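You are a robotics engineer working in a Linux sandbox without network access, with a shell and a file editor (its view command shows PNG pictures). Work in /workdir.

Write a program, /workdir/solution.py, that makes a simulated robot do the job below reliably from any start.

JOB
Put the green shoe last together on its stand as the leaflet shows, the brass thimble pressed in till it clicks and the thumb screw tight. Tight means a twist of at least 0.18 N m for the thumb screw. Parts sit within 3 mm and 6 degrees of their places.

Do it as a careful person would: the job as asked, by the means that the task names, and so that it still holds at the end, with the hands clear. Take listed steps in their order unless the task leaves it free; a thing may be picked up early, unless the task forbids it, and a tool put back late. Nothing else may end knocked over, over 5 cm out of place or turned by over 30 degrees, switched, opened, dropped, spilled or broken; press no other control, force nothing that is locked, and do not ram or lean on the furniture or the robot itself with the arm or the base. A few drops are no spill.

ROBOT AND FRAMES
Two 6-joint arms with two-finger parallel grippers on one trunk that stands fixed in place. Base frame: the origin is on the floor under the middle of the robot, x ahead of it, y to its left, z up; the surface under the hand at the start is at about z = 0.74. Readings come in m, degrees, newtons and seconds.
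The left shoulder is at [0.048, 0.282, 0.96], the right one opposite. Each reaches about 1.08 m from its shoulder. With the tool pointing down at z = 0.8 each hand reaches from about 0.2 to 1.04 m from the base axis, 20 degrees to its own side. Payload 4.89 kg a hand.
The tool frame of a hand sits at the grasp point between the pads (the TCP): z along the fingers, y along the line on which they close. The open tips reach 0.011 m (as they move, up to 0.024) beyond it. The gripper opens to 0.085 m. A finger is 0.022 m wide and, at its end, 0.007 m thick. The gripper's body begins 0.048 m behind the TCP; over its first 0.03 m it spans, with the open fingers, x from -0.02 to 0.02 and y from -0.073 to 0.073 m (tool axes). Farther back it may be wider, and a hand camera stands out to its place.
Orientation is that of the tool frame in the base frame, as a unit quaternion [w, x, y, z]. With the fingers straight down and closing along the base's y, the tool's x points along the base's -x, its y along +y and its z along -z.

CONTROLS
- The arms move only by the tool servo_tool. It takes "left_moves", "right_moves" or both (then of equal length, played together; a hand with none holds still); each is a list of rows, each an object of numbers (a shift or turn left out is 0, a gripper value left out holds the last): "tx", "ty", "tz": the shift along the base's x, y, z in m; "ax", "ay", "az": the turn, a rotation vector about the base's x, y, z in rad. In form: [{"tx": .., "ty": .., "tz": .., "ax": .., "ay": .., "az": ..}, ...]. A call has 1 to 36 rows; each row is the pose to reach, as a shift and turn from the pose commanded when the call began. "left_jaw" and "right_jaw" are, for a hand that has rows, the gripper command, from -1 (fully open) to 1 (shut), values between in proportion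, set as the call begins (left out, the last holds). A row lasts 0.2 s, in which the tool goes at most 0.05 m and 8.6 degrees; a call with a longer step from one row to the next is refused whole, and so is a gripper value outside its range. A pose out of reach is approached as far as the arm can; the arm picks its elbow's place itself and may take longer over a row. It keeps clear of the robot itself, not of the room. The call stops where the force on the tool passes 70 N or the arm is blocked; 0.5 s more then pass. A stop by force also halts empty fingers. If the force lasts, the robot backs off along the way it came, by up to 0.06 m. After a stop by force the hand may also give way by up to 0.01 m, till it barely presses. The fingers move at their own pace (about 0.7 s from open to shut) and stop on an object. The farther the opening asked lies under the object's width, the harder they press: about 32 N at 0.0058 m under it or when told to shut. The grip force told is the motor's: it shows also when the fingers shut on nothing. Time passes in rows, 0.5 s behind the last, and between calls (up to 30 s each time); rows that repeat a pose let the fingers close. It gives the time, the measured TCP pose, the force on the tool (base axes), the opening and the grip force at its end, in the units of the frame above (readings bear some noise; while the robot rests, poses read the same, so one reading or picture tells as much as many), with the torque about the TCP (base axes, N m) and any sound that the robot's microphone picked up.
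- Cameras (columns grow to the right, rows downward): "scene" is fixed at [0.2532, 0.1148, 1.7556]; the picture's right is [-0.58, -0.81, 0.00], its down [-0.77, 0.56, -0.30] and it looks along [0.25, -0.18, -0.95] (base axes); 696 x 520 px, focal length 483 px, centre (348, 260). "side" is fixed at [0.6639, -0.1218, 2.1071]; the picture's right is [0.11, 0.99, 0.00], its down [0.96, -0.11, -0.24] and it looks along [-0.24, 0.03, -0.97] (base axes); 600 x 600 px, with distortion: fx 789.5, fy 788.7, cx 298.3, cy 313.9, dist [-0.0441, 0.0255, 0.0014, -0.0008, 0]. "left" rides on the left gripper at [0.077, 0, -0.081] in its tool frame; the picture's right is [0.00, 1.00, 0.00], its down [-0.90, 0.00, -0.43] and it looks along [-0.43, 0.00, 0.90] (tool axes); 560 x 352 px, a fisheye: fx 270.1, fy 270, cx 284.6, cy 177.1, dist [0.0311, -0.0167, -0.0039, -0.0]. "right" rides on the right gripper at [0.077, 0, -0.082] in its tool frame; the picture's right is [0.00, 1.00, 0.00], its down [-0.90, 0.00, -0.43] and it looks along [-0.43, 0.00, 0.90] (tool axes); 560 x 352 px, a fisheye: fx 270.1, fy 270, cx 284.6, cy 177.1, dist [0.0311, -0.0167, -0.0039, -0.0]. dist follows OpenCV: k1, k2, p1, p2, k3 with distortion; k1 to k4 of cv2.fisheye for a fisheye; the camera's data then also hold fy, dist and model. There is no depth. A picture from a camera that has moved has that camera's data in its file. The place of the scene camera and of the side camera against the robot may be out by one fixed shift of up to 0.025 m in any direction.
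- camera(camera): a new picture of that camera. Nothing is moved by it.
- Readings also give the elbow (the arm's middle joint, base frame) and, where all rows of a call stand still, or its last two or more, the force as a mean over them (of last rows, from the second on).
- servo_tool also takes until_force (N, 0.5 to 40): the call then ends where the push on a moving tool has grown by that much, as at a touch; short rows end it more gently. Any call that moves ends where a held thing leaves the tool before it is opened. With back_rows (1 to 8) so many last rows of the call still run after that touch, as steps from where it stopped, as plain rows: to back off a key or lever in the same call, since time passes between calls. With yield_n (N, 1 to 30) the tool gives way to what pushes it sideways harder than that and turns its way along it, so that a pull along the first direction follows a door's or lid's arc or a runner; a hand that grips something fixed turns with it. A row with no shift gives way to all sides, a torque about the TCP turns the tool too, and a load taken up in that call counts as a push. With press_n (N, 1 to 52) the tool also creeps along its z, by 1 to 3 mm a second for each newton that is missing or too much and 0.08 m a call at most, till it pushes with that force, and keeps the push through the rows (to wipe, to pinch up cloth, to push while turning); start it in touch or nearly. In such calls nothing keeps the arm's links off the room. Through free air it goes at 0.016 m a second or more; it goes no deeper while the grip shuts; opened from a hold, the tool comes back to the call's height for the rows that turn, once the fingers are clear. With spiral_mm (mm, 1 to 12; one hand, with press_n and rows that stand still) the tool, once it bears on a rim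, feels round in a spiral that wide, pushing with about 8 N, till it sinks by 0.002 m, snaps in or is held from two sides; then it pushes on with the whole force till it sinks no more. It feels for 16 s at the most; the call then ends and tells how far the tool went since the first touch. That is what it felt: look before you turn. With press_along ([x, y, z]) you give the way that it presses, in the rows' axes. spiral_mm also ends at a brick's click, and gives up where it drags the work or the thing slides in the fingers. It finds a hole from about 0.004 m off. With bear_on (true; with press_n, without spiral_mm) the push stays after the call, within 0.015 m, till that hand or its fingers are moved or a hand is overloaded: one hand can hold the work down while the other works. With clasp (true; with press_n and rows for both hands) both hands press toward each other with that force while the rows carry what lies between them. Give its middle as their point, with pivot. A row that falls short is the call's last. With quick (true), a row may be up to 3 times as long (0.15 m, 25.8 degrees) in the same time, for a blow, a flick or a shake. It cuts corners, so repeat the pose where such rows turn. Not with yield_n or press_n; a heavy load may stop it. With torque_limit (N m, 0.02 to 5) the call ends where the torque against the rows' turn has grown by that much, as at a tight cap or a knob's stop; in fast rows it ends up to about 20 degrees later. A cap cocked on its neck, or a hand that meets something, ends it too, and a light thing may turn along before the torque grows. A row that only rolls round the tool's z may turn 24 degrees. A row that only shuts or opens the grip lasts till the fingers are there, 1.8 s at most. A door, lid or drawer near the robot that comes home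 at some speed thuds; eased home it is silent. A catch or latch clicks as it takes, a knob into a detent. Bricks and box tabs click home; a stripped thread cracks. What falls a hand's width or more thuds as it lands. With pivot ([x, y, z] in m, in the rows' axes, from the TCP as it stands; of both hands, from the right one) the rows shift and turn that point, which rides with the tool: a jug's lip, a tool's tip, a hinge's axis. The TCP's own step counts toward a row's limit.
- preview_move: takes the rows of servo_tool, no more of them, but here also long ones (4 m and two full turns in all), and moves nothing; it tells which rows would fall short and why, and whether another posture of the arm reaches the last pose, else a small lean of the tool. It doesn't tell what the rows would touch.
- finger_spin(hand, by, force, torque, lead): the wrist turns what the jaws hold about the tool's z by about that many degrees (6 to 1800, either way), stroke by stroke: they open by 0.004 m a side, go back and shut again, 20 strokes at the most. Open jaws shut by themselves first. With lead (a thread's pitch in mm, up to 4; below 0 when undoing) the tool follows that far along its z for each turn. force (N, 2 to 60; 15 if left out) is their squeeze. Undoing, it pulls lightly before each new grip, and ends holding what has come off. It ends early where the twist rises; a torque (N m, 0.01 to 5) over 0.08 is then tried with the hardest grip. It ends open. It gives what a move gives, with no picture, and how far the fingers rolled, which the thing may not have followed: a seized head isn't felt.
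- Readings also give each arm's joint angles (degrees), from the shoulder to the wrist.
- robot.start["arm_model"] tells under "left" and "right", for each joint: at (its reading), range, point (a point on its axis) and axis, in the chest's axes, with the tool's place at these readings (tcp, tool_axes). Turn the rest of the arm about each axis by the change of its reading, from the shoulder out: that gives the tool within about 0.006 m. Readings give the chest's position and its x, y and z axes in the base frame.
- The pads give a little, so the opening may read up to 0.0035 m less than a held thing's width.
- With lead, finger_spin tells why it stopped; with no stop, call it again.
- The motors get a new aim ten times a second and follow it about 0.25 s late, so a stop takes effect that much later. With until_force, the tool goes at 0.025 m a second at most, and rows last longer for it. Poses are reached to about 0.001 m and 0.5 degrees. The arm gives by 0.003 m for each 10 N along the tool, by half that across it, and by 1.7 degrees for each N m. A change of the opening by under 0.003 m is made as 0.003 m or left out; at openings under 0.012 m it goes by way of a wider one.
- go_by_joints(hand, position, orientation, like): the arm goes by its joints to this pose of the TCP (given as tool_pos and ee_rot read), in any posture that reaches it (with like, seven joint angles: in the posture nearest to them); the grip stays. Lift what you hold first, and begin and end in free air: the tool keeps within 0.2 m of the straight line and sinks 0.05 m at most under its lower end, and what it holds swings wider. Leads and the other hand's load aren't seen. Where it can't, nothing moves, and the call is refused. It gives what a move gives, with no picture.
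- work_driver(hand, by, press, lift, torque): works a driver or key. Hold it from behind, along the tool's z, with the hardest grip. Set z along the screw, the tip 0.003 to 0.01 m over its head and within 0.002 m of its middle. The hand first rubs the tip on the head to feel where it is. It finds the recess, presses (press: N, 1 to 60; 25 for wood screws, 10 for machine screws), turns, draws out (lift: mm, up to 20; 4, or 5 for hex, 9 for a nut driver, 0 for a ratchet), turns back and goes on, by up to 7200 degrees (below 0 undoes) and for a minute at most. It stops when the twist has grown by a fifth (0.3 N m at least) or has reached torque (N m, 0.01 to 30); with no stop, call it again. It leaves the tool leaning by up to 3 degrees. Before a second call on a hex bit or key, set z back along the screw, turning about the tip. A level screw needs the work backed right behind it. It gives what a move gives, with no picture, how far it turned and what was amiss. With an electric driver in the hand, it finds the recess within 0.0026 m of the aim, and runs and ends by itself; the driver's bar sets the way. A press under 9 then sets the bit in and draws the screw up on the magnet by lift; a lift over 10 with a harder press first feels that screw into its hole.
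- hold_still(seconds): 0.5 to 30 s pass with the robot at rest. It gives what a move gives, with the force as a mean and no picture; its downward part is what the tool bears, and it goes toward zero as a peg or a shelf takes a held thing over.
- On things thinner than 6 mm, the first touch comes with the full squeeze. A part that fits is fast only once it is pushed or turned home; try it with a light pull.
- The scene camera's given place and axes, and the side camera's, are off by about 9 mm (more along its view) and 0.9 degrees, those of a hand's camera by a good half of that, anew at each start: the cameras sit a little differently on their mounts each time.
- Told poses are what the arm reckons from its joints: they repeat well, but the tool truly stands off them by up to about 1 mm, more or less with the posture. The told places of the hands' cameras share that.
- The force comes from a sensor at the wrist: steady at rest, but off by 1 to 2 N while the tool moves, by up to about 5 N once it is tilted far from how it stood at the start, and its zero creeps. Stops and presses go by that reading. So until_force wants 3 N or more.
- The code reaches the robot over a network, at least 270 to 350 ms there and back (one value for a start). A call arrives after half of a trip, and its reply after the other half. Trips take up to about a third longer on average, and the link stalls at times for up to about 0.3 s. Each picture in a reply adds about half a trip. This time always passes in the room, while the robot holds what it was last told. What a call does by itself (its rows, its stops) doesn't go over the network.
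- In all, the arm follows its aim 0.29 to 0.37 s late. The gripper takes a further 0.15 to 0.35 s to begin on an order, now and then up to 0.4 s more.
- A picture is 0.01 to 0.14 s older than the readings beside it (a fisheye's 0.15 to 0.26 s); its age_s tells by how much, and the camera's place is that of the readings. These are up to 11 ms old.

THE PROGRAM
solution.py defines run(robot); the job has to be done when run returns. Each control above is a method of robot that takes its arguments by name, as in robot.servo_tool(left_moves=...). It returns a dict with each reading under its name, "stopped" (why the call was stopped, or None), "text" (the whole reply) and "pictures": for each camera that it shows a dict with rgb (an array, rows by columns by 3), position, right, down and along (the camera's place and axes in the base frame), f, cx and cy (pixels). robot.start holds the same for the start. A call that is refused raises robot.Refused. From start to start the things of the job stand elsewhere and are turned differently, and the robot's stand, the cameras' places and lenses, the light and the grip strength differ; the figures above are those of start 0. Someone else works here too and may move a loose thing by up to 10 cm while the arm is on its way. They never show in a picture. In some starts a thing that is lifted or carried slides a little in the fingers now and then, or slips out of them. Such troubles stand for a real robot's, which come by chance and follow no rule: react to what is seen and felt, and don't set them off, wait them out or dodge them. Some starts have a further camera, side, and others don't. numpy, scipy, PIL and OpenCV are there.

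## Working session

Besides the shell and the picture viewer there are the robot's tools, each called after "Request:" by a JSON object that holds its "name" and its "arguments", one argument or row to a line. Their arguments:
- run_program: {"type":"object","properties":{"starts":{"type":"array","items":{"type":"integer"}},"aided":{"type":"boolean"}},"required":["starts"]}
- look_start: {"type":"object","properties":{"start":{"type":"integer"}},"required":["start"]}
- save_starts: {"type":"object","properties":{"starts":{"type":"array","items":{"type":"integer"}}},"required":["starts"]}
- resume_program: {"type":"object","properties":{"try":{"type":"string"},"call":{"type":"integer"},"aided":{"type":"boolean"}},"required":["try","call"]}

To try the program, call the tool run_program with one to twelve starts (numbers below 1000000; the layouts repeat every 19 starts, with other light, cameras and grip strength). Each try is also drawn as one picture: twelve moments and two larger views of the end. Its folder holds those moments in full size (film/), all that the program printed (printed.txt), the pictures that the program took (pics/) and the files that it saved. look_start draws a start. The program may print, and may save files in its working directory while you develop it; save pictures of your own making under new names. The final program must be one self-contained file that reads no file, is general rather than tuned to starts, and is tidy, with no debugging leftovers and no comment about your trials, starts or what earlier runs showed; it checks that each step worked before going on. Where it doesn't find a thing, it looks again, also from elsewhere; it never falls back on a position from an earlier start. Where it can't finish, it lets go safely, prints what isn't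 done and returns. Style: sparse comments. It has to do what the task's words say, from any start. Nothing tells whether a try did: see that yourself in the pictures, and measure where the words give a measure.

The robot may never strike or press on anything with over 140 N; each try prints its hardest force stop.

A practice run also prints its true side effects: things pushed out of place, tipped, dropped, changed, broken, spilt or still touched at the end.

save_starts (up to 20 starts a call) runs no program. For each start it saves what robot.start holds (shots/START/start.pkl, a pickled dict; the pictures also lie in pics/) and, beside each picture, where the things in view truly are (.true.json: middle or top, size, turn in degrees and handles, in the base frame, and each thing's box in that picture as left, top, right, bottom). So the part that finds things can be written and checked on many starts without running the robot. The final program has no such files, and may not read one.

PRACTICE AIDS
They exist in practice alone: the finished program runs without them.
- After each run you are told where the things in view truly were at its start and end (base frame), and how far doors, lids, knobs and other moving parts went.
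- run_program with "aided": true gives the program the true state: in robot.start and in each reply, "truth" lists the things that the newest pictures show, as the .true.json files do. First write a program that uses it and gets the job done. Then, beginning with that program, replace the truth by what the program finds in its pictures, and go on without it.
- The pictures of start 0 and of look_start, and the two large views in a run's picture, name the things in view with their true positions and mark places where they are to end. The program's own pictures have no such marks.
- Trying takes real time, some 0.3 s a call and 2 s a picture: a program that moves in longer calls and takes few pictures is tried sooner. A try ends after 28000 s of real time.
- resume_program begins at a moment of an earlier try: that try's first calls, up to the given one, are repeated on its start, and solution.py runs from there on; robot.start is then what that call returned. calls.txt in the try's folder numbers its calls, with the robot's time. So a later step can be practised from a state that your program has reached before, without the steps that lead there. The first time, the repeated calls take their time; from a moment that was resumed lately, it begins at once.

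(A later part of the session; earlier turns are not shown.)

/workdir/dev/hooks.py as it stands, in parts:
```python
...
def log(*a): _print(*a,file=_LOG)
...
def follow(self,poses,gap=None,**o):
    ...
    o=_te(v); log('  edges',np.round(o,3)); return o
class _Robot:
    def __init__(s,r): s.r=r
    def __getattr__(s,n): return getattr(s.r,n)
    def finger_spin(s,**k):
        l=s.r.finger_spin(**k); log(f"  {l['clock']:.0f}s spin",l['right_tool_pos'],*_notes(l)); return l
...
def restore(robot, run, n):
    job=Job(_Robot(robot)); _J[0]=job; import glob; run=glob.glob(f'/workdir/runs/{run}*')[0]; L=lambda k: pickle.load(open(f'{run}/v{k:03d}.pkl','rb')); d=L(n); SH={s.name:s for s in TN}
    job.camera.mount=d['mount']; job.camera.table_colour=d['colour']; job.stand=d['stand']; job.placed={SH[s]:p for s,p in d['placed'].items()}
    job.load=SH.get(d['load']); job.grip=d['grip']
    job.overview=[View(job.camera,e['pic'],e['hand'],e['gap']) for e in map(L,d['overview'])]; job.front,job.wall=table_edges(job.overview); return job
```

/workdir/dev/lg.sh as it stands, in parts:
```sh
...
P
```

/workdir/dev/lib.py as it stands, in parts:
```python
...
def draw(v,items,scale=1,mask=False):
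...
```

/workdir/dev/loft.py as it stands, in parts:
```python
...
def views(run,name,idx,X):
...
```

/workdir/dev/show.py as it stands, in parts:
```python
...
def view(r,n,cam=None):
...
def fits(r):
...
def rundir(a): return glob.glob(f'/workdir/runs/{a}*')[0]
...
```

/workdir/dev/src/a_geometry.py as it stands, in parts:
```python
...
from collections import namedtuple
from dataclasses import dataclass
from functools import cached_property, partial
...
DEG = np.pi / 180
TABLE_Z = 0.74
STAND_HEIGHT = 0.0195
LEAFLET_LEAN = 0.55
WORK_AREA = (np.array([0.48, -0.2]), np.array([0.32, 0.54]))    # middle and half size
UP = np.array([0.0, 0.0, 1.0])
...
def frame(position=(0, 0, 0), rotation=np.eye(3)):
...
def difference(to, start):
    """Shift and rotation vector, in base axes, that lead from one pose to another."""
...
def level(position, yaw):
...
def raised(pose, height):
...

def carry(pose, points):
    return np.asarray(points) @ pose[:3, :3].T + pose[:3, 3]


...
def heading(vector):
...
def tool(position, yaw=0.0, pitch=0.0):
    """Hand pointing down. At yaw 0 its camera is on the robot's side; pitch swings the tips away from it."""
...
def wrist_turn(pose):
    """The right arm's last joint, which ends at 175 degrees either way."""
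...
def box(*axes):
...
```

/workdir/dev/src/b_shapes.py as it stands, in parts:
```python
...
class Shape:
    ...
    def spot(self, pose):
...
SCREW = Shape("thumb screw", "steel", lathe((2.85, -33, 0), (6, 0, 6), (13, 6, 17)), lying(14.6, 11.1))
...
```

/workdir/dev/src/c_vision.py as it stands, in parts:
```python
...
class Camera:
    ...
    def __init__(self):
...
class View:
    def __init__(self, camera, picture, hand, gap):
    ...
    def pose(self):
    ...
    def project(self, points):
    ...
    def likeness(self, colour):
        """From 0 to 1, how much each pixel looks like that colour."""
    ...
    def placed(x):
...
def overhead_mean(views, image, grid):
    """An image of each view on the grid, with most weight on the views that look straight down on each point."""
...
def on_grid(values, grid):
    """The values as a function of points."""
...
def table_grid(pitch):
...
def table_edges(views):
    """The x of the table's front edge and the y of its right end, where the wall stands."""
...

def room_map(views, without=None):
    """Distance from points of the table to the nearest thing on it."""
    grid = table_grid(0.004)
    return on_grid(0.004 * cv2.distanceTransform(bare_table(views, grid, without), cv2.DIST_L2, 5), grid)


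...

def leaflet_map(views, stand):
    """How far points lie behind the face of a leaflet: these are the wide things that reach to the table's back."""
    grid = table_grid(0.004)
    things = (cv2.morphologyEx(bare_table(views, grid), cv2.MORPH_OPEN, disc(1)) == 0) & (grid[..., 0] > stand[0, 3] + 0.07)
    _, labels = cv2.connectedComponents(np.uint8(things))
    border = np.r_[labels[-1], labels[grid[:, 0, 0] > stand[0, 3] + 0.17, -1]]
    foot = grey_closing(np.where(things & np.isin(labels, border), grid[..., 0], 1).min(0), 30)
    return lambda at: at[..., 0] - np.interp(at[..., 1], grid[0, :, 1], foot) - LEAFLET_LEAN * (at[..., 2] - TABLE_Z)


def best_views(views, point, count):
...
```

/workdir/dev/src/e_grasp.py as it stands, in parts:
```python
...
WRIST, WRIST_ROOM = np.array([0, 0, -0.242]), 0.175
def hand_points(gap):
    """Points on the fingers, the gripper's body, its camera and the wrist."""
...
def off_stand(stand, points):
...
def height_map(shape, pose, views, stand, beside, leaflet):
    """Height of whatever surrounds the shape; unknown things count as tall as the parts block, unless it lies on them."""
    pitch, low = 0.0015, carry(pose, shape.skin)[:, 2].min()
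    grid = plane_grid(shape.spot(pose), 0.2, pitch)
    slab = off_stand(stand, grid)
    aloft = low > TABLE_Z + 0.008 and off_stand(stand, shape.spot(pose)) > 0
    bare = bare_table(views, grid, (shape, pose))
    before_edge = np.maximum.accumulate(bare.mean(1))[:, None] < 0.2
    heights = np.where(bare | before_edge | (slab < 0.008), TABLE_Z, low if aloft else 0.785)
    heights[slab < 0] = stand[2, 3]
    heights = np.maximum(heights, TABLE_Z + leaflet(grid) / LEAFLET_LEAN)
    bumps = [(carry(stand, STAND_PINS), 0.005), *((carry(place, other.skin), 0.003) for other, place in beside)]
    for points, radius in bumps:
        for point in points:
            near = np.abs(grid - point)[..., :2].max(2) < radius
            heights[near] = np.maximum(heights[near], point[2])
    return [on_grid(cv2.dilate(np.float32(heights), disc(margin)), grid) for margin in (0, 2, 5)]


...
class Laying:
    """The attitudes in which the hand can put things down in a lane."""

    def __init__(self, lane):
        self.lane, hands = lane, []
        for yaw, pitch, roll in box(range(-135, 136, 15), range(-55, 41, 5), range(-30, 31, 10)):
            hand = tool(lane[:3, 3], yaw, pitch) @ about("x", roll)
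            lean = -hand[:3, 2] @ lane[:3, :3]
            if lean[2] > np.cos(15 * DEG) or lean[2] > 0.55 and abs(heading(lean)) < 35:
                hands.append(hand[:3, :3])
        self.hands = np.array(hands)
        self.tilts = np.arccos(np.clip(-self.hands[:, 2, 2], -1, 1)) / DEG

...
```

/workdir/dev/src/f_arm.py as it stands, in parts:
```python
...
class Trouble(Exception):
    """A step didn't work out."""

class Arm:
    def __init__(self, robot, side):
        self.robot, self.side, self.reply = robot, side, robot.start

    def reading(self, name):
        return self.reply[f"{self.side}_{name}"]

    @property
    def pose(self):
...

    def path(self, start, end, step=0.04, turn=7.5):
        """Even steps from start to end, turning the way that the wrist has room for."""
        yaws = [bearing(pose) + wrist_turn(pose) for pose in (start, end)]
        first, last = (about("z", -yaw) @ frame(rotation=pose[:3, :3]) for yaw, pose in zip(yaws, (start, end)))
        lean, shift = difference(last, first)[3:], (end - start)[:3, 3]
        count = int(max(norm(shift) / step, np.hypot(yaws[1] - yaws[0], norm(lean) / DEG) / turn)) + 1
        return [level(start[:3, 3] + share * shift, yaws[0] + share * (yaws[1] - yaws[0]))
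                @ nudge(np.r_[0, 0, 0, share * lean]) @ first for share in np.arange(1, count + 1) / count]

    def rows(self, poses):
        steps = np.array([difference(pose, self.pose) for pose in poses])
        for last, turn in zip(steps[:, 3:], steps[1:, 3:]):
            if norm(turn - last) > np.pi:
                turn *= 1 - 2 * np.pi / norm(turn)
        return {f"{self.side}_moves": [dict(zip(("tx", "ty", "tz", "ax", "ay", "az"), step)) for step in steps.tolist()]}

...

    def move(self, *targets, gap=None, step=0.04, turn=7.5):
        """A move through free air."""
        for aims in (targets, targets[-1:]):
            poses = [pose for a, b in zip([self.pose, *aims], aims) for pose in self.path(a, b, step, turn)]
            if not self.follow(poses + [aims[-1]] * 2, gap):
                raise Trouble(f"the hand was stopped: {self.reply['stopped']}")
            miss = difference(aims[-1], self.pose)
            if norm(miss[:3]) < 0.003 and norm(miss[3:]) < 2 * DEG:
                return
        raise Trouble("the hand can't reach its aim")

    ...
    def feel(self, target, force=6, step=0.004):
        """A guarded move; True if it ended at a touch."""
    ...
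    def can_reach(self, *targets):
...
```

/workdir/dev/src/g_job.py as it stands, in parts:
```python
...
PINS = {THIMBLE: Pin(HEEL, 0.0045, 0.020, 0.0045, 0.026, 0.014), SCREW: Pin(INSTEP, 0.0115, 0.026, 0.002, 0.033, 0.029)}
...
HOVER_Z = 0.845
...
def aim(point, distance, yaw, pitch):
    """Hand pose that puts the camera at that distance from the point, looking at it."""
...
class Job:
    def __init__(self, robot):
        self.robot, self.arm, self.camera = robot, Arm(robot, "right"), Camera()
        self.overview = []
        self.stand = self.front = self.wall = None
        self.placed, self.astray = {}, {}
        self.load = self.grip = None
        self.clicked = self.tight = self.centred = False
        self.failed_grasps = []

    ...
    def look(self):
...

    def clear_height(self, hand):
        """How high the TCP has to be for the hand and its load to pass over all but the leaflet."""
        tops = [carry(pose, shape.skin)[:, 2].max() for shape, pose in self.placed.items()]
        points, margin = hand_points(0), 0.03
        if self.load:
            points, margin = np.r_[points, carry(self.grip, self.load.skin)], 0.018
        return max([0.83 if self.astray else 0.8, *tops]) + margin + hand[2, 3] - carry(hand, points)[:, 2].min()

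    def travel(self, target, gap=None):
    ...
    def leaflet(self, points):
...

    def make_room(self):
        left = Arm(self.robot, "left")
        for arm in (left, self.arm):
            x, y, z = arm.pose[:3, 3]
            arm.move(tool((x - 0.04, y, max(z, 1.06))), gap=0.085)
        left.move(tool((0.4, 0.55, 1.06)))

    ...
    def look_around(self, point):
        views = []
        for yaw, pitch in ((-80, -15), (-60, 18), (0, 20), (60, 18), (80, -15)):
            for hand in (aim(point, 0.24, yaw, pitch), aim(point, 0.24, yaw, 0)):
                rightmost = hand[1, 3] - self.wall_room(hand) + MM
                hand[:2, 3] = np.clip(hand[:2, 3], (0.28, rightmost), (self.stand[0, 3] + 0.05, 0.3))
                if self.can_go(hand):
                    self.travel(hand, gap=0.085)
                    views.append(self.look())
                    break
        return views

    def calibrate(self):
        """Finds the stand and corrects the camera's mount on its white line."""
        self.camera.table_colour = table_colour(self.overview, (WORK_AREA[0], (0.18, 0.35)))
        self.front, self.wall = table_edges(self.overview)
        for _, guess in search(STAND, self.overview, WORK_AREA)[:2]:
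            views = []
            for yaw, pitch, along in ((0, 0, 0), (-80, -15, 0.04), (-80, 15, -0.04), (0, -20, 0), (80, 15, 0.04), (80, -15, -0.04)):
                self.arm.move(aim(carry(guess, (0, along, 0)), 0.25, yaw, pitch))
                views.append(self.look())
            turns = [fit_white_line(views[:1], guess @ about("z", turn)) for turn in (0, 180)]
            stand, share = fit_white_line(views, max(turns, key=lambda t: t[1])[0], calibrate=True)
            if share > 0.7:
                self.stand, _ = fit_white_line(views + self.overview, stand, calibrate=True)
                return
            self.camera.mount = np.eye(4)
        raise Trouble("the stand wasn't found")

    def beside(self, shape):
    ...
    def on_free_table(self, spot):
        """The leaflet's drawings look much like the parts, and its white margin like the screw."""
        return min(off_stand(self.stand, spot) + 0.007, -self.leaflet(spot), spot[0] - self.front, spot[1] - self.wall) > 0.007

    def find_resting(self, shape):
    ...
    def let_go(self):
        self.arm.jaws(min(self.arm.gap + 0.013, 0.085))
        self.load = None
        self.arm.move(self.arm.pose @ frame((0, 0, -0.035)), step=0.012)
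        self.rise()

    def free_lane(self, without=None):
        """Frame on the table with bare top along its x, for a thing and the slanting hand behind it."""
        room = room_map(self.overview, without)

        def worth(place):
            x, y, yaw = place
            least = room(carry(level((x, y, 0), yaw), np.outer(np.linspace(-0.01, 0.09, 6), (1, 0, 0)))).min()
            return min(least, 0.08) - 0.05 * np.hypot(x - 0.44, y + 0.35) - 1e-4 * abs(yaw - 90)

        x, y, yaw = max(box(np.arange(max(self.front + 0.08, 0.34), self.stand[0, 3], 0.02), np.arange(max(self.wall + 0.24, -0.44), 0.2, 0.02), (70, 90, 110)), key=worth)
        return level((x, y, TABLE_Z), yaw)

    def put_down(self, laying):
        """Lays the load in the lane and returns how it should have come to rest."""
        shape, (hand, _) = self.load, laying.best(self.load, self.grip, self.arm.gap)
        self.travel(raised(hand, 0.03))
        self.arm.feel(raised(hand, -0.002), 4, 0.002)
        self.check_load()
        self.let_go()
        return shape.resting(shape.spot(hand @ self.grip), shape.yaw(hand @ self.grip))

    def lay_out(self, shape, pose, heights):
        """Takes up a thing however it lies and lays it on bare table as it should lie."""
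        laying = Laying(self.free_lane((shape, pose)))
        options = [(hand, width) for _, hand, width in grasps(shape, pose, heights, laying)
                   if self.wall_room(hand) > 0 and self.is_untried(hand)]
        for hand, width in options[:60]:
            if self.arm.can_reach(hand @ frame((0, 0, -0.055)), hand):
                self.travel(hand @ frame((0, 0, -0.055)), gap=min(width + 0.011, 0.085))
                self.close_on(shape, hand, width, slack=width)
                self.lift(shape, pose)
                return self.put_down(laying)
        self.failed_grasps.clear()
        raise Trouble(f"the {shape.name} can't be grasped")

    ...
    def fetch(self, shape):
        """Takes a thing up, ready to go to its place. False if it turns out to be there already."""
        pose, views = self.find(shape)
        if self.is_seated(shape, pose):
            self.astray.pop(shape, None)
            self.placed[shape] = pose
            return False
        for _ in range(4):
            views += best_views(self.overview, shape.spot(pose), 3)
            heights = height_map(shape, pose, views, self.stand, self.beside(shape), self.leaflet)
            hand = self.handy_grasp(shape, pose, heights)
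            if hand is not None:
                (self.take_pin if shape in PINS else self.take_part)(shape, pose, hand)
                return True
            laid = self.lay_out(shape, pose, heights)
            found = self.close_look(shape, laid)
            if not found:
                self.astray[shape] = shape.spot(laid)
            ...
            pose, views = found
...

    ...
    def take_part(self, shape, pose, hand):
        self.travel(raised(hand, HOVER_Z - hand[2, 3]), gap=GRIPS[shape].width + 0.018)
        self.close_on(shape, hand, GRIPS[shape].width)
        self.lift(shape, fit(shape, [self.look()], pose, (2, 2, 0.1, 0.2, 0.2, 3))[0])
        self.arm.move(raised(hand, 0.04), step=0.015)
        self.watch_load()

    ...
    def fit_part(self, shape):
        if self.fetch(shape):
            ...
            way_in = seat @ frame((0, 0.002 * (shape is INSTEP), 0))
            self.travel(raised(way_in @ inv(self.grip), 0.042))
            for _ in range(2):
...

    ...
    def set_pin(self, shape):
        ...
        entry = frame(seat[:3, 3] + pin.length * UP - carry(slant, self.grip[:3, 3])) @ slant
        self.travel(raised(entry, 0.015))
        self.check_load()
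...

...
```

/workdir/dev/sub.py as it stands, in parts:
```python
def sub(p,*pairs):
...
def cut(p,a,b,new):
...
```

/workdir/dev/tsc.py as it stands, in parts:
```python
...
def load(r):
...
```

View /workdir/view/a.png

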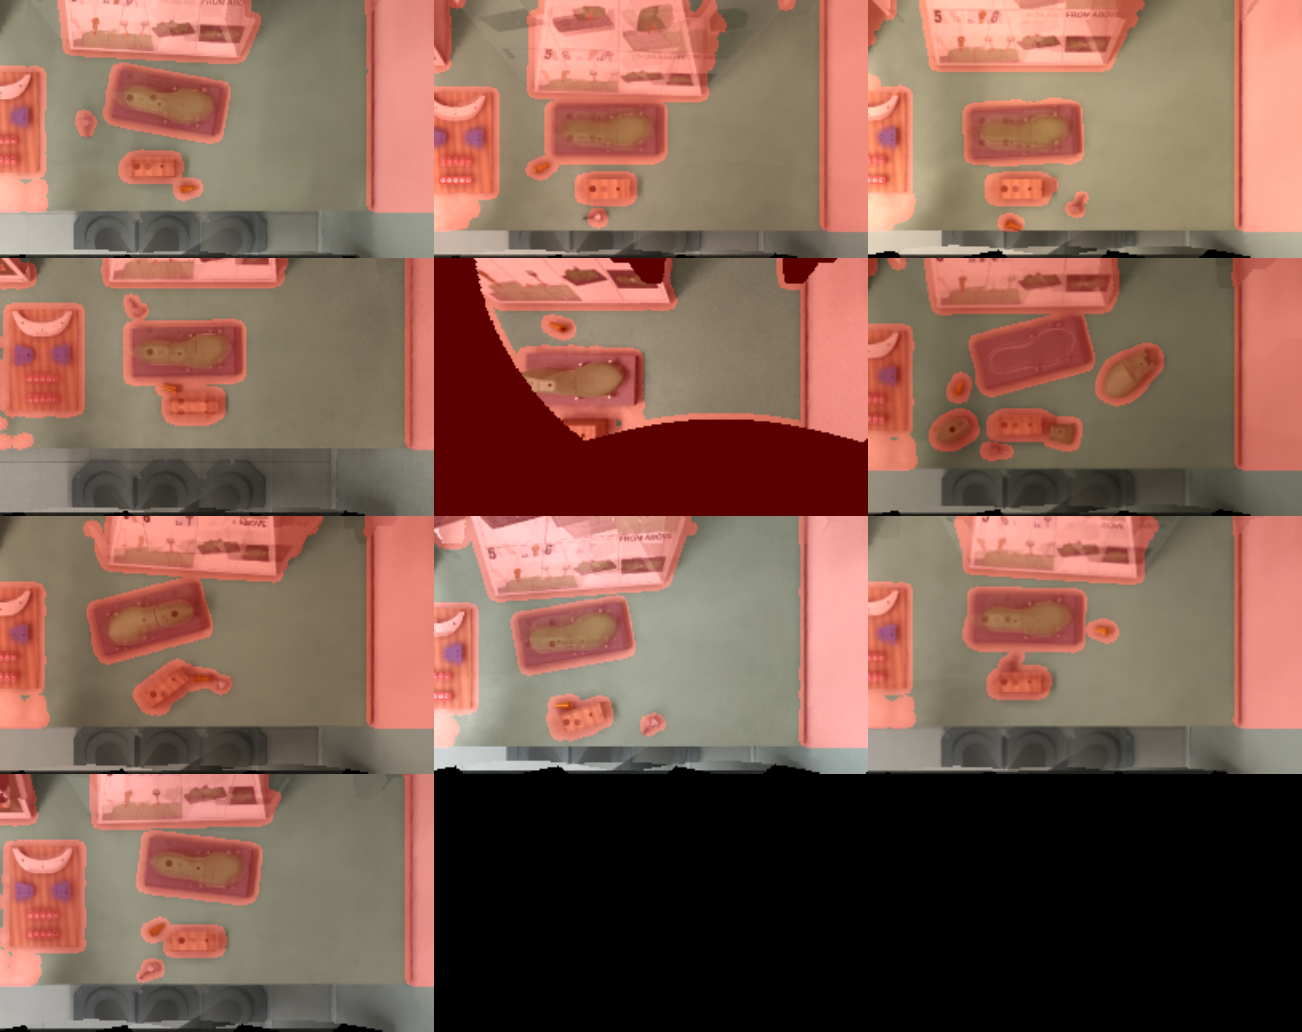

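```bash
cd /workdir/dev; python - <<'P'
from sub import *
cut('src/c_vision.py','def room_map','def leaflet_map','''def room_map(views, without, front):
    """Distance from points of the table to the nearest thing on it."""
    grid = table_grid(0.004)
    free = (overhead_mean(views, lambda view: view.bare(without), grid) > 0.7) | (grid[..., 0] < front + 0.012)
    return on_grid(0.004 * cv2.distanceTransform(cv2.medianBlur(np.uint8(free), 3), cv2.DIST_L2, 5), grid)


''')
sub('src/a_geometry.py',("from dataclasses import","from contextlib import suppress\nfrom dataclasses import"),
 ("def carry(pose, points):","def at_height(pose, z):\n    return raised(pose, z - pose[2, 3])\n\n\ndef carry(pose, points):"))
sub('src/f_arm.py',('''class Arm:''','''class OutOfReach(Trouble):
    """The hand ended short of its aim."""


class Arm:'''),
 ('''raise Trouble("the hand can't reach its aim")''','''raise OutOfReach("the hand can't reach its aim")'''),
 ('''    def rows(self, poses):''','''    def through(self, corners, step, turn=7.5):
        return [pose for start, end in zip(corners, corners[1:]) for pose in self.path(start, end, step, turn)]

    def rows(self, poses):'''),
 ('''            poses = [pose for a, b in zip([self.pose, *aims], aims) for pose in self.path(a, b, step, turn)]
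            if not self.follow(poses + [aims[-1]] * 2, gap):''','''            if not self.follow(self.through([self.pose, *aims], step) + [aims[-1]] * 2, gap):'''),
 ("def move(self, *targets, gap=None, step=0.04, turn=7.5):","def move(self, *targets, gap=None, step=0.04):"),
 ("def through(self, corners, step, turn=7.5):","def through(self, corners, step):"),("self.path(start, end, step, turn)]","self.path(start, end, step)]"),
 ("def path(self, start, end, step=0.04, turn=7.5):","def path(self, start, end, step=0.04, turn=7.5):"))
sub('src/e_grasp.py',("    def __init__(self, lane):\n","    def __init__(self, lane, has_room):\n"),
 ("""            if lean[2] > np.cos(15 * DEG) or lean[2] > 0.55 and abs(heading(lean)) < 35:
""","""            upright, along = lean[2] > np.cos(15 * DEG), lean[2] > 0.55 and abs(heading(lean)) < 35
            if (upright or along) and abs(wrist_turn(hand)) < 150 and has_room(raised(hand, 0.03)):
"""))
cut('src/g_job.py','    def clear_height','    def make_room','''    def top(self):
        """Height of the tallest thing but the leaflet."""
        tops = [carry(pose, shape.skin)[:, 2].max() for shape, pose in self.placed.items()]
        return max([0.83 if self.astray else 0.8, *tops])

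    def clear_height(self, hand):
        return hand[2, 3] + self.top() + 0.03 - carry(hand, hand_points(0))[:, 2].min()

    def carrying_height(self, hand):
        points = carry(hand, np.r_[hand_points(self.arm.gap), carry(self.grip, self.load.skin)])
        bare, cluttered = (TABLE_Z, BLOCK_Z) if self.load in PINS else (TABLE_Z + 0.015, self.top())
        under = np.select([off_stand(self.stand, points) < 0.016, self.room(points) < 0.016], [self.top(), cluttered], bare)
        return hand[2, 3] + (under - points[:, 2]).max() + 0.014

    def corners(self, target):
        """The way to a target: sideways only on the robot's side of the stand's middle, clear of the leaflet."""
        start, limit = self.arm.pose, 0.42 if self.stand is None else self.stand[0, 3] - 0.02
        return [start, *(frame((min(limit - pose[0, 3], 0), 0, 0)) @ pose for pose in (start, target)), target]

    def travel(self, target, gap=None):
        """Up, across and down with the empty hand."""
        start, way = self.arm.pose, []
        if norm(difference(target, start)[:2]) > 0.03 or norm(difference(target, start)[3:]) > 30 * DEG:
            height = max(map(self.clear_height, [start, *self.arm.path(start, target, 1, 20)]))
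            way = [at_height(pose, max(pose[2, 3], height)) for pose in self.corners(target)]
        self.arm.move(*way, target, gap=gap)

    def convey(self, target):
        """Carries the load no higher than what lies under it asks for, so that it can't fall far."""
        way = [self.arm.pose, *self.arm.through(self.corners(target), 0.02)]
        needs, rows = np.array([self.carrying_height(pose) for pose in way]), np.arange(len(way))
        heights = (needs - 0.018 * np.abs(rows[:, None] - rows)).max(1)
        self.arm.move(*map(at_height, way, heights), target, step=0.028)

    def wall_room(self, hand):
        return carry(hand, WRIST)[1] - WRIST_ROOM - self.wall

    def has_room(self, hand):
        return self.wall_room(hand) >= 0 and self.leaflet(carry(hand, hand_points(0.08))).max() < 0

    def can_go(self, hand):
        return self.has_room(hand) and self.arm.can_reach(hand)

    def rise(self):
        hand = self.arm.pose
        top = at_height(hand, max(self.clear_height(hand), hand[2, 3]))
        self.arm.follow(self.arm.path(hand, top, 0.015) + [top])

''')
sub('src/a_geometry.py',("STAND_HEIGHT = 0.0195\n","BLOCK_Z = 0.785\nSTAND_HEIGHT = 0.0195\n"))
sub('src/e_grasp.py',("low if aloft else 0.785","low if aloft else BLOCK_Z"))
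sub('src/g_job.py',
 ("self.stand = self.front = self.wall = None\n","self.stand = self.front = self.wall = self.leaflet = self.room = None\n"),
 ("""                    self.travel(hand, gap=0.085)
                    views.append(self.look())
""","""                    with suppress(OutOfReach):
                        self.travel(hand, gap=0.085)
                    views.append(self.look())
"""),
 ("""stand, calibrate=True)
                return
""","""stand, calibrate=True)
                self.front, self.wall = table_edges(self.overview)
                self.leaflet = leaflet_map(self.overview, self.stand)
                return
"""),
 ("""(0.18, 0.35)))
        self.front, self.wall = table_edges(self.overview)
""","""(0.18, 0.35)))
"""),
 ("""        return min(off_stand(self.stand, spot) + 0.007, -self.leaflet(spot), spot[0] - self.front, spot[1] - self.wall) > 0.007
""","""        margin = min(-self.leaflet(spot), spot[0] - self.front, spot[1] - self.wall)
        return margin > 0.007 and off_stand(self.stand, spot) > 0
"""),
 ("        self.travel(raised(hand, 0.03))\n        self.arm.feel(raised(hand, -0.002)","        self.convey(raised(hand, 0.015))\n        self.arm.feel(raised(hand, -0.002)"),
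 ("def lay_out(self, shape, pose, heights):","def lay_out(self, shape, pose, heights, enough):"),
 ("laying = Laying(self.free_lane((shape, pose)))","laying = self.free_lane(shape.spot(pose), enough)"),
 ("""        for _ in range(4):
            views += best_views(self.overview, shape.spot(pose), 3)
""","""        for enough in (0.06 if shape in PINS else 0.08, 0.08, 0.09, 0.1):
            self.room = room_map(views + self.overview, (shape, pose), self.front)
            views += best_views(self.overview, shape.spot(pose), 3)
"""),
 ("self.lay_out(shape, pose, heights)\n","self.lay_out(shape, pose, heights, enough)\n"),
 ("self.travel(raised(way_in @ inv(self.grip), 0.042))","self.convey(raised(way_in @ inv(self.grip), 0.042))"),
 ("self.travel(raised(entry, 0.015))","self.convey(raised(entry, 0.015))"),
 ("""        self.rise()
        if self.load:
            self.astray[shape] = shape.spot(self.put_down(Laying(self.free_lane())))
""","""        if self.load:
            self.astray[shape] = shape.spot(self.put_down(self.free_lane(self.arm.pose[:3, 3], 0.08)))
        self.rise()
"""),
 ("self.arm.move(raised(hand, 0.04), step=0.015)","self.arm.move(raised(hand, 0.03), step=0.015)"),
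 ("self.travel(raised(hand, HOVER_Z - hand[2, 3]), gap","self.travel(at_height(hand, HOVER_Z), gap"),
)
cut('src/g_job.py','    def free_lane','    def put_down','''    def free_lane(self, spot, enough):
        """The nearest strip of table with enough room for a thing and the slanting hand behind it."""
        xs, ys = np.arange(self.front + 0.1, self.stand[0, 3] + 0.01, 0.02), np.arange(self.wall + 0.24, 0.15, 0.02)
        lanes = [level((x, y, TABLE_Z), yaw) for x, y, yaw in box(xs, ys, (90, 55, 125, -55, -90))]
        strip = np.outer(np.linspace(-0.01, 0.08, 6), (1, 0, 0))
        lanes.sort(key=lambda lane: 0.05 * norm((lane[:3, 3] - spot)[:2]) - min(*self.room(carry(lane, strip)), enough))
        for lane in lanes:
            hands = [lane @ tool(0.03 * UP, 0, pitch) for pitch in (-45, 0)]
            if abs(wrist_turn(hands[0])) < 135 and all(map(self.has_room, hands)) and self.arm.can_reach(*hands):
                return Laying(lane, self.has_room)
        raise Trouble("there is no room on the table")

''')
p='/workdir/dev/hooks.py'; s=open(p).read()
s=s.replace("job.front,job.wall=table_edges(job.overview); return job","job.front,job.wall=table_edges(job.overview); job.leaflet=leaflet_map(job.overview,job.stand); return job")
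s=s.replace("class _Robot:","""_fl=Job.free_lane
def free_lane(self,spot,enough):
    t=time.process_time(); o=_fl(self,spot,enough); log(f'  lane from {(spot[:2]*1e3).round()} to {(o.lane[:2,3]*1e3).round()} yaw {heading(o.lane[:3,0]):.0f} room {self.room(o.lane[None,:3,3])[0]:.3f} hands {len(o.hands)} {time.process_time()-t:.1f}s'); return o
Job.free_lane=free_lane
class _Robot:""")
open(p,'w').write(s)
P
grep -n "rows(self\|can_reach" src/f_arm.py; ./mk.sh dev/hooks.py
```

```text
43:    def rows(self, poses):
93:    def can_reach(self, *targets):
1544 solution.py
```

Request:
{"name": "run_program", "arguments": {
  "starts": [62,63,64,67,69,72],
  "aided": true
}}

```text
start 62: the program ran to its end; ended at 760 s after 270 calls; force stops 0; side effects: none; picture: runs/025_start62/film.png
truly, at the start (base frame, m): last stand middle [0.563, -0.067, 0.757], turned -166.0 degrees; last forepart middle [0.508, -0.307, 0.762], turned 33.0 degrees; last heel middle [0.37, 0.127, 0.77], turned -147.0 degrees; instep block middle [0.366, -0.143, 0.753], turned 171.0 degrees; last thimble middle [0.476, 0.113, 0.749], turned -112.0 degrees; thumb screw middle [0.32, 0.014, 0.749], turned -167.0 degrees; side panel middle [0.507, 0.286, 0.757], turned -90.0 degrees; leaflet middle [0.774, -0.042, 0.873], turned -89.0 degrees; parts block middle [0.38, -0.04, 0.761], turned -90.0 degrees; toe cap middle [0.582, 0.33, 0.757], turned -90.0 degrees; eyestay middle [0.45, 0.33, 0.757], turned 0.0 degrees; overlay board middle [0.495, 0.33, 0.748], turned -90.0 degrees; side panel middle [0.507, 0.374, 0.757], turned 90.0 degrees; eyestay middle [0.4, 0.33, 0.757], turned 0.0 degrees
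truly, at the end (base frame, m): last stand middle [0.563, -0.067, 0.757], turned -166.0 degrees; last forepart middle [0.575, -0.106, 0.78], turned -166.0 degrees; last heel middle [0.547, -0.005, 0.788], turned -165.0 degrees; instep block middle [0.561, -0.066, 0.804], turned -165.0 degrees; last thimble middle [0.546, -0.002, 0.81], turned 85.0 degrees; thumb screw middle [0.559, -0.06, 0.809], turned 100.0 degrees; clamp button middle [0.33, 0.51, 0.746], turned -90.0 degrees; stitching pallet middle [0.49, 0.57, 0.752], turned -90.0 degrees; parts block middle [0.38, -0.04, 0.761], turned -90.0 degrees; side panel middle [0.507, 0.374, 0.757], turned 90.0 degrees; eyestay middle [0.4, 0.33, 0.757], turned 0.0 degrees; eyestay middle [0.45, 0.33, 0.757], turned 0.0 degrees; overlay board middle [0.495, 0.33, 0.748], turned -90.0 degrees; toe cap middle [0.582, 0.33, 0.757], turned -90.0 degrees; mesh vamp middle [0.49, 0.82, 0.759], turned -90.0 degrees; side panel middle [0.507, 0.286, 0.757], turned -90.0 degrees
Trouble: the hand was stopped: stopped in row 6 (right hand): the held thing left the tool; the commanded pose is now the measured one
The last is put together.

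start 63: the program ran to its end; ended at 912 s after 322 calls; force stops 0; side effects: none; picture: runs/025_start63/film.png
truly, at the start (base frame, m): last stand middle [0.542, -0.031, 0.757], turned 15.0 degrees; last forepart middle [0.42, -0.299, 0.762], turned -89.0 degrees; last heel middle [0.393, 0.17, 0.77], turned -104.0 degrees; instep block middle [0.694, 0.193, 0.753], turned 26.0 degrees; last thimble middle [0.394, -0.165, 0.749], turned 178.0 degrees; thumb screw middle [0.391, -0.198, 0.749], turned 101.0 degrees; toe cap middle [0.582, 0.33, 0.757], turned -90.0 degrees; side panel middle [0.507, 0.374, 0.757], turned 90.0 degrees; side panel middle [0.507, 0.286, 0.757], turned -90.0 degrees; leaflet middle [0.784, 0.57, 0.873], turned -90.0 degrees; overlay board middle [0.495, 0.33, 0.748], turned -90.0 degrees; leaflet middle [0.76, -0.145, 0.873], turned -94.0 degrees; eyestay middle [0.45, 0.33, 0.757], turned 0.0 degrees; eyestay middle [0.4, 0.33, 0.757], turned 0.0 degrees; parts block middle [0.371, -0.072, 0.761], turned -53.0 degrees; stitching pallet middle [0.49, 0.57, 0.752], turned -90.0 degrees
truly, at the end (base frame, m): last stand middle [0.542, -0.031, 0.757], turned 15.0 degrees; last forepart middle [0.53, 0.006, 0.78], turned 15.0 degrees; last heel middle [0.559, -0.095, 0.788], turned 15.0 degrees; instep block middle [0.544, -0.033, 0.804], turned 15.0 degrees; last thimble middle [0.559, -0.098, 0.81], turned 94.0 degrees; thumb screw middle [0.547, -0.039, 0.809], turned 158.0 degrees; clamp button middle [0.33, 0.51, 0.746], turned -90.0 degrees; stitching pallet middle [0.49, 0.57, 0.752], turned -90.0 degrees; parts block middle [0.371, -0.072, 0.761], turned -53.0 degrees; side panel middle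 [0.507, 0.374, 0.757], turned 90.0 degrees; eyestay middle [0.4, 0.33, 0.757], turned 0.0 degrees; eyestay middle [0.45, 0.33, 0.757], turned 0.0 degrees; overlay board middle [0.495, 0.33, 0.748], turned -90.0 degrees; toe cap middle [0.582, 0.33, 0.757], turned -90.0 degrees; mesh vamp middle [0.49, 0.82, 0.759], turned -90.0 degrees; side panel middle [0.507, 0.286, 0.757], turned -90.0 degrees
Trouble: the hand was stopped: stopped in row 8 (right hand): the held thing left the tool; the commanded pose is now the measured one
The last is put together.

start 64: the program ran to its end; ended at 797 s after 280 calls; force stops 0; side effects: none; picture: runs/025_start64/film.png
truly, at the start (base frame, m): last stand middle [0.505, -0.006, 0.757], turned -170.0 degrees; last forepart middle [0.472, -0.299, 0.762], turned 131.0 degrees; last heel middle [0.299, 0.167, 0.77], turned 152.0 degrees; instep block middle [0.515, 0.191, 0.753], turned 73.0 degrees; last thimble middle [0.328, 0.017, 0.749], turned 2.0 degrees; thumb screw middle [0.274, -0.196, 0.749], turned 166.0 degrees; leaflet middle [0.713, -0.015, 0.873], turned -86.0 degrees; toe cap middle [0.532, 0.33, 0.757], turned -90.0 degrees; side panel middle [0.457, 0.286, 0.757], turned -90.0 degrees; side panel middle [0.457, 0.374, 0.757], turned 90.0 degrees; overlay board middle [0.445, 0.33, 0.748], turned -90.0 degrees; eyestay middle [0.4, 0.33, 0.757], turned 0.0 degrees; eyestay middle [0.35, 0.33, 0.757], turned 0.0 degrees; leaflet middle [0.734, 0.57, 0.873], turned -90.0 degrees; stitching pallet middle [0.44, 0.57, 0.752], turned -90.0 degrees; clamp button middle [0.28, 0.51, 0.746], turned -90.0 degrees
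truly, at the end (base frame, m): last stand middle [0.505, -0.006, 0.757], turned -170.0 degrees; last forepart middle [0.514, -0.045, 0.78], turned -170.0 degrees; last heel middle [0.494, 0.057, 0.788], turned -170.0 degrees; instep block middle [0.503, -0.005, 0.804], turned -170.0 degrees; last thimble middle [0.494, 0.061, 0.81], turned 111.0 degrees; thumb screw middle [0.501, 0.001, 0.809], turned 161.0 degrees; stitching pallet middle [0.44, 0.57, 0.752], turned -90.0 degrees; clamp button middle [0.28, 0.51, 0.746], turned -90.0 degrees; side panel middle [0.457, 0.374, 0.757], turned 90.0 degrees; parts block middle [0.3, -0.03, 0.761], turned -73.0 degrees; eyestay middle [0.4, 0.33, 0.757], turned 0.0 degrees; eyestay middle [0.35, 0.33, 0.757], turned 0.0 degrees; overlay board middle [0.445, 0.33, 0.748], turned -90.0 degrees; toe cap middle [0.532, 0.33, 0.757], turned -90.0 degrees; leaflet middle [0.734, 0.57, 0.873], turned -90.0 degrees; mesh vamp middle [0.44, 0.82, 0.759], turned -90.0 degrees
The last is put together.

start 67: the program ran to its end; ended at 821 s after 284 calls; force stops 0; side effects: none; picture: runs/025_start67/film.png
truly, at the start (base frame, m): last stand middle [0.483, -0.05, 0.757], turned 159.0 degrees; last forepart middle [0.34, -0.291, 0.762], turned 55.0 degrees; last heel middle [0.352, 0.142, 0.77], turned -93.0 degrees; instep block middle [0.484, 0.183, 0.753], turned 85.0 degrees; last thimble middle [0.379, 0.252, 0.752], turned 27.0 degrees; thumb screw middle [0.249, 0.057, 0.749], turned 176.0 degrees; toe cap middle [0.52, 0.348, 0.757], turned -87.0 degrees; leaflet middle [0.734, 0.57, 0.873], turned -90.0 degrees; side panel middle [0.447, 0.3, 0.757], turned -87.0 degrees; leaflet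 middle [0.702, 0.08, 0.873], turned -90.0 degrees; side panel middle [0.443, 0.388, 0.757], turned 93.0 degrees; overlay board middle [0.433, 0.344, 0.748], turned -87.0 degrees; eyestay middle [0.388, 0.341, 0.757], turned 3.0 degrees; parts block middle [0.33, -0.04, 0.761], turned -90.0 degrees; eyestay middle [0.338, 0.339, 0.757], turned 3.0 degrees; stitching pallet middle [0.44, 0.57, 0.752], turned -90.0 degrees
truly, at the end (base frame, m): last stand middle [0.483, -0.05, 0.757], turned 159.0 degrees; last forepart middle [0.471, -0.088, 0.78], turned 160.0 degrees; last heel middle [0.506, 0.011, 0.788], turned 160.0 degrees; instep block middle [0.482, -0.047, 0.804], turned 160.0 degrees; last thimble middle [0.507, 0.014, 0.81], turned 91.0 degrees; thumb screw middle [0.483, -0.041, 0.809], turned 117.0 degrees; stitching pallet middle [0.44, 0.57, 0.752], turned -90.0 degrees; clamp button middle [0.28, 0.51, 0.746], turned -90.0 degrees; side panel middle [0.443, 0.388, 0.757], turned 93.0 degrees; parts block middle [0.33, -0.04, 0.761], turned -90.0 degrees; eyestay middle [0.388, 0.341, 0.757], turned 3.0 degrees; eyestay middle [0.338, 0.339, 0.757], turned 3.0 degrees; overlay board middle [0.433, 0.344, 0.748], turned -87.0 degrees; toe cap middle [0.52, 0.348, 0.757], turned -87.0 degrees; side panel middle [0.447, 0.3, 0.757], turned -87.0 degrees; leaflet middle [0.734, 0.57, 0.873], turned -90.0 degrees
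Trouble: the hand was stopped: stopped in row 13 (right hand): the held thing left the tool; the commanded pose is now the measured one
The last is put together.

start 69: the program ran to its end; ended at 867 s after 287 calls; force stops 0; side effects: none; picture: runs/025_start69/film.png
truly, at the start (base frame, m): last stand middle [0.502, -0.113, 0.757], turned -172.0 degrees; last forepart middle [0.378, -0.428, 0.762], turned -25.0 degrees; last heel middle [0.352, 0.015, 0.77], turned -84.0 degrees; instep block middle [0.501, 0.086, 0.753], turned 101.0 degrees; last thimble middle [0.409, 0.109, 0.749], turned -37.0 degrees; thumb screw middle [0.531, -0.323, 0.749], turned -5.0 degrees; side panel middle [0.507, 0.186, 0.757], turned -90.0 degrees; leaflet middle [0.722, -0.188, 0.873], turned -91.0 degrees; toe cap middle [0.582, 0.23, 0.757], turned -90.0 degrees; eyestay middle [0.45, 0.23, 0.757], turned 0.0 degrees; overlay board middle [0.495, 0.23, 0.748], turned -90.0 degrees; side panel middle [0.507, 0.274, 0.757], turned 90.0 degrees; eyestay middle [0.4, 0.23, 0.757], turned 0.0 degrees; parts block middle [0.38, -0.14, 0.761], turned -90.0 degrees; stitching pallet middle [0.49, 0.47, 0.752], turned -90.0 degrees; clamp button middle [0.33, 0.41, 0.746], turned -90.0 degrees
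truly, at the end (base frame, m): last stand middle [0.502, -0.113, 0.757], turned -172.0 degrees; last forepart middle [0.51, -0.153, 0.78], turned -172.0 degrees; last heel middle [0.493, -0.05, 0.788], turned -172.0 degrees; instep block middle [0.5, -0.112, 0.804], turned -172.0 degrees; last thimble middle [0.493, -0.047, 0.81], turned 102.0 degrees; thumb screw middle [0.498, -0.107, 0.809], turned 126.0 degrees; parts block middle [0.38, -0.14, 0.761], turned -90.0 degrees; stitching pallet middle [0.49, 0.47, 0.752], turned -90.0 degrees; clamp button middle [0.33, 0.41, 0.746], turned -90.0 degrees; mesh vamp middle [0.49, 0.72, 0.759], turned -90.0 degrees; vamp rest middle [0.485, 0.72, 0.748], turned -90.0 degrees; leaflet middle [0.722, -0.188, 0.873], turned -91.0 degrees; side panel middle [0.507, 0.274, 0.757], turned 90.0 degrees; eyestay middle [0.4, 0.23, 0.757], turned 0.0 degrees; eyestay middle [0.45, 0.23, 0.757], turned 0.0 degrees
The last is put together.

start 72: the program ran to its end; ended at 742 s after 250 calls; force stops 0; side effects: none; picture: runs/025_start72/film.png
truly, at the start (base frame, m): last stand middle [0.531, -0.056, 0.757], turned 9.0 degrees; last forepart middle [0.435, -0.296, 0.762], turned 140.0 degrees; last heel middle [0.421, 0.164, 0.77], turned -96.0 degrees; instep block middle [0.52, 0.171, 0.753], turned 168.0 degrees; last thimble middle [0.4, -0.152, 0.749], turned -45.0 degrees; thumb screw middle [0.35, 0.094, 0.749], turned -114.0 degrees; side panel middle [0.507, 0.286, 0.757], turned -90.0 degrees; toe cap middle [0.582, 0.33, 0.757], turned -90.0 degrees; eyestay middle [0.45, 0.33, 0.757], turned 0.0 degrees; overlay board middle [0.495, 0.33, 0.748], turned -90.0 degrees; leaflet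 middle [0.747, -0.075, 0.873], turned -84.0 degrees; eyestay middle [0.4, 0.33, 0.757], turned 0.0 degrees; side panel middle [0.507, 0.374, 0.757], turned 90.0 degrees; parts block middle [0.38, -0.04, 0.761], turned -90.0 degrees
truly, at the end (base frame, m): last stand middle [0.531, -0.056, 0.757], turned 9.0 degrees; last forepart middle [0.523, -0.018, 0.78], turned 9.0 degrees; last heel middle [0.541, -0.121, 0.788], turned 10.0 degrees; instep block middle [0.532, -0.058, 0.804], turned 9.0 degrees; last thimble middle [0.541, -0.124, 0.81], turned 89.0 degrees; thumb screw middle [0.535, -0.064, 0.809], turned -178.0 degrees; clamp button middle [0.33, 0.51, 0.746], turned -90.0 degrees; stitching pallet middle [0.49, 0.57, 0.752], turned -90.0 degrees; parts block middle [0.38, -0.04, 0.761], turned -90.0 degrees; side panel middle [0.507, 0.374, 0.757], turned 90.0 degrees; eyestay middle [0.4, 0.33, 0.757], turned 0.0 degrees; eyestay middle [0.45, 0.33, 0.757], turned 0.0 degrees; overlay board middle [0.495, 0.33, 0.748], turned -90.0 degrees; toe cap middle [0.582, 0.33, 0.757], turned -90.0 degrees; mesh vamp middle [0.49, 0.82, 0.759], turned -90.0 degrees; side panel middle [0.507, 0.286, 0.757], turned -90.0 degrees
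The last is put together.
```

```bash
cd /workdir/dev; for s in 62 63 64 67 69 72; do echo == $s; ./lg.sh 025_start$s "lane|crowding|STOP.*left the|locate_stray|put_down|locate th|leant|out of reach" | cut -c1-135; done
```

```text
== 62
 locate_stray heel sure=0.93 middle [415.7 119.7 771.4] z-axis [-0. -0. 1.] y-axis [ 0.58 -0.82 -0. ] low 0.7415 TRUE [0.419, 0.115, 0.
 locate thimble sure=0.77 at [477.3 112.6 740. ] yaw 158.1 moved 1
 crowding 0.0 yaw 158
 locate thumb screw sure=0.46 at [321.1 14.7 740. ] yaw 79.4 moved 2
 locate thumb screw sure=0.33 at [320.4 14.5 740. ] yaw 84.3 moved 1
 crowding 1.9 yaw 84
== 63
 locate_stray heel sure=0.98 middle [406.6 130.3 771.8] z-axis [ 0. -0. 1.] y-axis [ 0.99 0.13 -0. ] low 0.7419 TRUE [0.412, 0.131, 0.7
 locate thimble sure=0.78 at [ 394.6 -166.1 740. ] yaw 88.8 moved 2
 crowding 136.9 yaw 89
 lane from [ 395. -166.] to [ 452. -192.] yaw -55 room 0.066 hands 745 0.2s
 412s put_down<lay_out [4] STOP off=[ 0.6 -0.2 2.4] z=0.7674 F=[1.1, -0.4, 0.3] gap=0.0207 
 locate thimble sure=0.84 at [ 454.2 -193.8 740. ] yaw -61.3 moved 3
 crowding 0.0 yaw -61
 locate thumb screw sure=0.54 at [ 391.5 -198.9 740. ] yaw -134.4 moved 0
 locate thumb screw sure=0.63 at [ 391.4 -199. 740. ] yaw -134.7 moved 0
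 crowding 0.0 yaw -135
 lane from [ 391. -199.] to [ 392. -252.] yaw -55 room 0.068 hands 705 0.2s
 562s put_down<lay_out [4] STOP off=[ 0.2 -0.4 2.1] z=0.7669 F=[0.5, 0.2, 0.4] gap=0.0252 
 locate thumb screw sure=0.53 at [ 394.4 -252. 740. ] yaw -62.0 moved 2
 crowding 0.0 yaw -62
== 64
 locate thimble sure=0.78 at [328.9 16.7 740. ] yaw -88.2 moved 1
 crowding 473.6 yaw -88
 lane from [329. 17.] to [364. 48.] yaw 125 room 0.061 hands 642 0.2s
 287s put_down<lay_out [4] STOP off=[-0.4 -0.5 3.2] z=0.7683 F=[-0.2, -0.3, 0.2] gap=0.0353 
 locate thimble sure=0.75 at [365.4 48.4 740. ] yaw 120.7 moved 1
 crowding 0.0 yaw 121
 locate thumb screw sure=0.57 at [ 275.4 -196.1 740. ] yaw -38.8 moved 0
 locate thumb screw sure=0.42 at [ 275.7 -195.8 740. ] yaw -42.1 moved 0
 crowding 0.0 yaw -42
== 67
 locate thimble sure=0.68 at [379.9 250.5 740. ] yaw -62.2 moved 4
 crowding 20.0 yaw -62
 lane from [380. 251.] to [344. 148.] yaw -55 room 0.104 hands 650 0.2s
 316s convey<put_down [] STOP off=[ 0.7 -0.1 -0.2] z=0.7854 F=[-0.4, 0.4, -0.5] gap=0.0 row 13 (right hand): the held thing left the to
 locate_stray thimble sure=0.96 middle [347.7 146.9 749.2] z-axis [ 0.33 -0.93 0.14] y-axis [-0.26 -0.23 -0.94] low 0.7400 TRUE [0.347,
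 locate thimble sure=0.81 at [348. 146.9 740. ] yaw -70.5 moved 0
 crowding 0.0 yaw -71
 locate thumb screw sure=0.44 at [249.2 57.6 740. ] yaw 58.9 moved 1
 locate thumb screw sure=0.50 at [249.8 57.1 740. ] yaw 63.4 moved 1
 crowding 1.9 yaw 63
== 69
 locate thimble sure=0.74 at [409.1 108.3 740. ] yaw -129.2 moved 1
 lane from [409. 108.] to [372. 52.] yaw 125 room 0.070 hands 645 0.2s
 locate thimble sure=0.74 at [371.8 51.5 740. ] yaw 121.3 moved 0
 crowding 0.0 yaw 121
 locate thumb screw sure=0.59 at [ 529.2 -323.6 740. ] yaw -135.0 moved 1
 locate thumb screw sure=0.62 at [ 529.4 -323.7 740. ] yaw -134.4 moved 0
 crowding 0.0 yaw -134
== 72
 locate thimble sure=0.70 at [ 399.7 -151.6 740. ] yaw -134.6 moved 1
 lane from [ 400. -152.] to [ 392. -172.] yaw -55 room 0.076 hands 726 0.2s
 296s put_down<lay_out [4] STOP off=[-0.4 0.1 1.9] z=0.7667 F=[0.0, 0.1, 0.9] gap=0.0208 
 locate thimble sure=0.77 at [ 391.9 -171.4 740. ] yaw -60.1 moved 1
 crowding 0.0 yaw -60
 locate thumb screw sure=0.48 at [349.9 94.2 740. ] yaw -3.3 moved 1
 locate thumb screw sure=0.36 at [350. 94.7 740. ] yaw -5.4 moved 1
 crowding 0.0 yaw -5
```

```bash
cd /workdir/dev; cat > tv.py <<'P'
from show import *
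# tv.py RUN:k ... shows the k-th last screw fit of each run
cols=[]
for a in sys.argv[1:]:
    run,k=a.split(':'); r=rundir(run); f=[f for f in fits(r) if f[0]=='thumb screw'][int(k)]
    for n in f[1][:5]:
        v=view(r,n); c=v.project(carry(f[3],SCREW.middle)).astype(int); x,y=np.clip(c[0]-60,0,440),np.clip(c[1]-60,0,232)
        im=draw(v,[(SCREW,f[3])],2)[2*y:2*y+240,2*x:2*x+240].copy(); cv2.putText(im,f'{a[-6:]} {f[4]:.2f}',(3,14),0,0.5,(0,255,255),1)
        up=lambda m: np.dstack([cv2.resize(np.uint8(255*m)[y:y+120,x:x+120],None,fx=2,fy=2)]*3)
        cols.append(np.r_[im,up(v.likeness('steel')),up(v.bare())])
cv2.imwrite('/workdir/view/a.png',np.hstack(cols))
P
python tv.py 025_start62:-1 025_start72:-1 025_start64:-1
```

```text
(no output)
```

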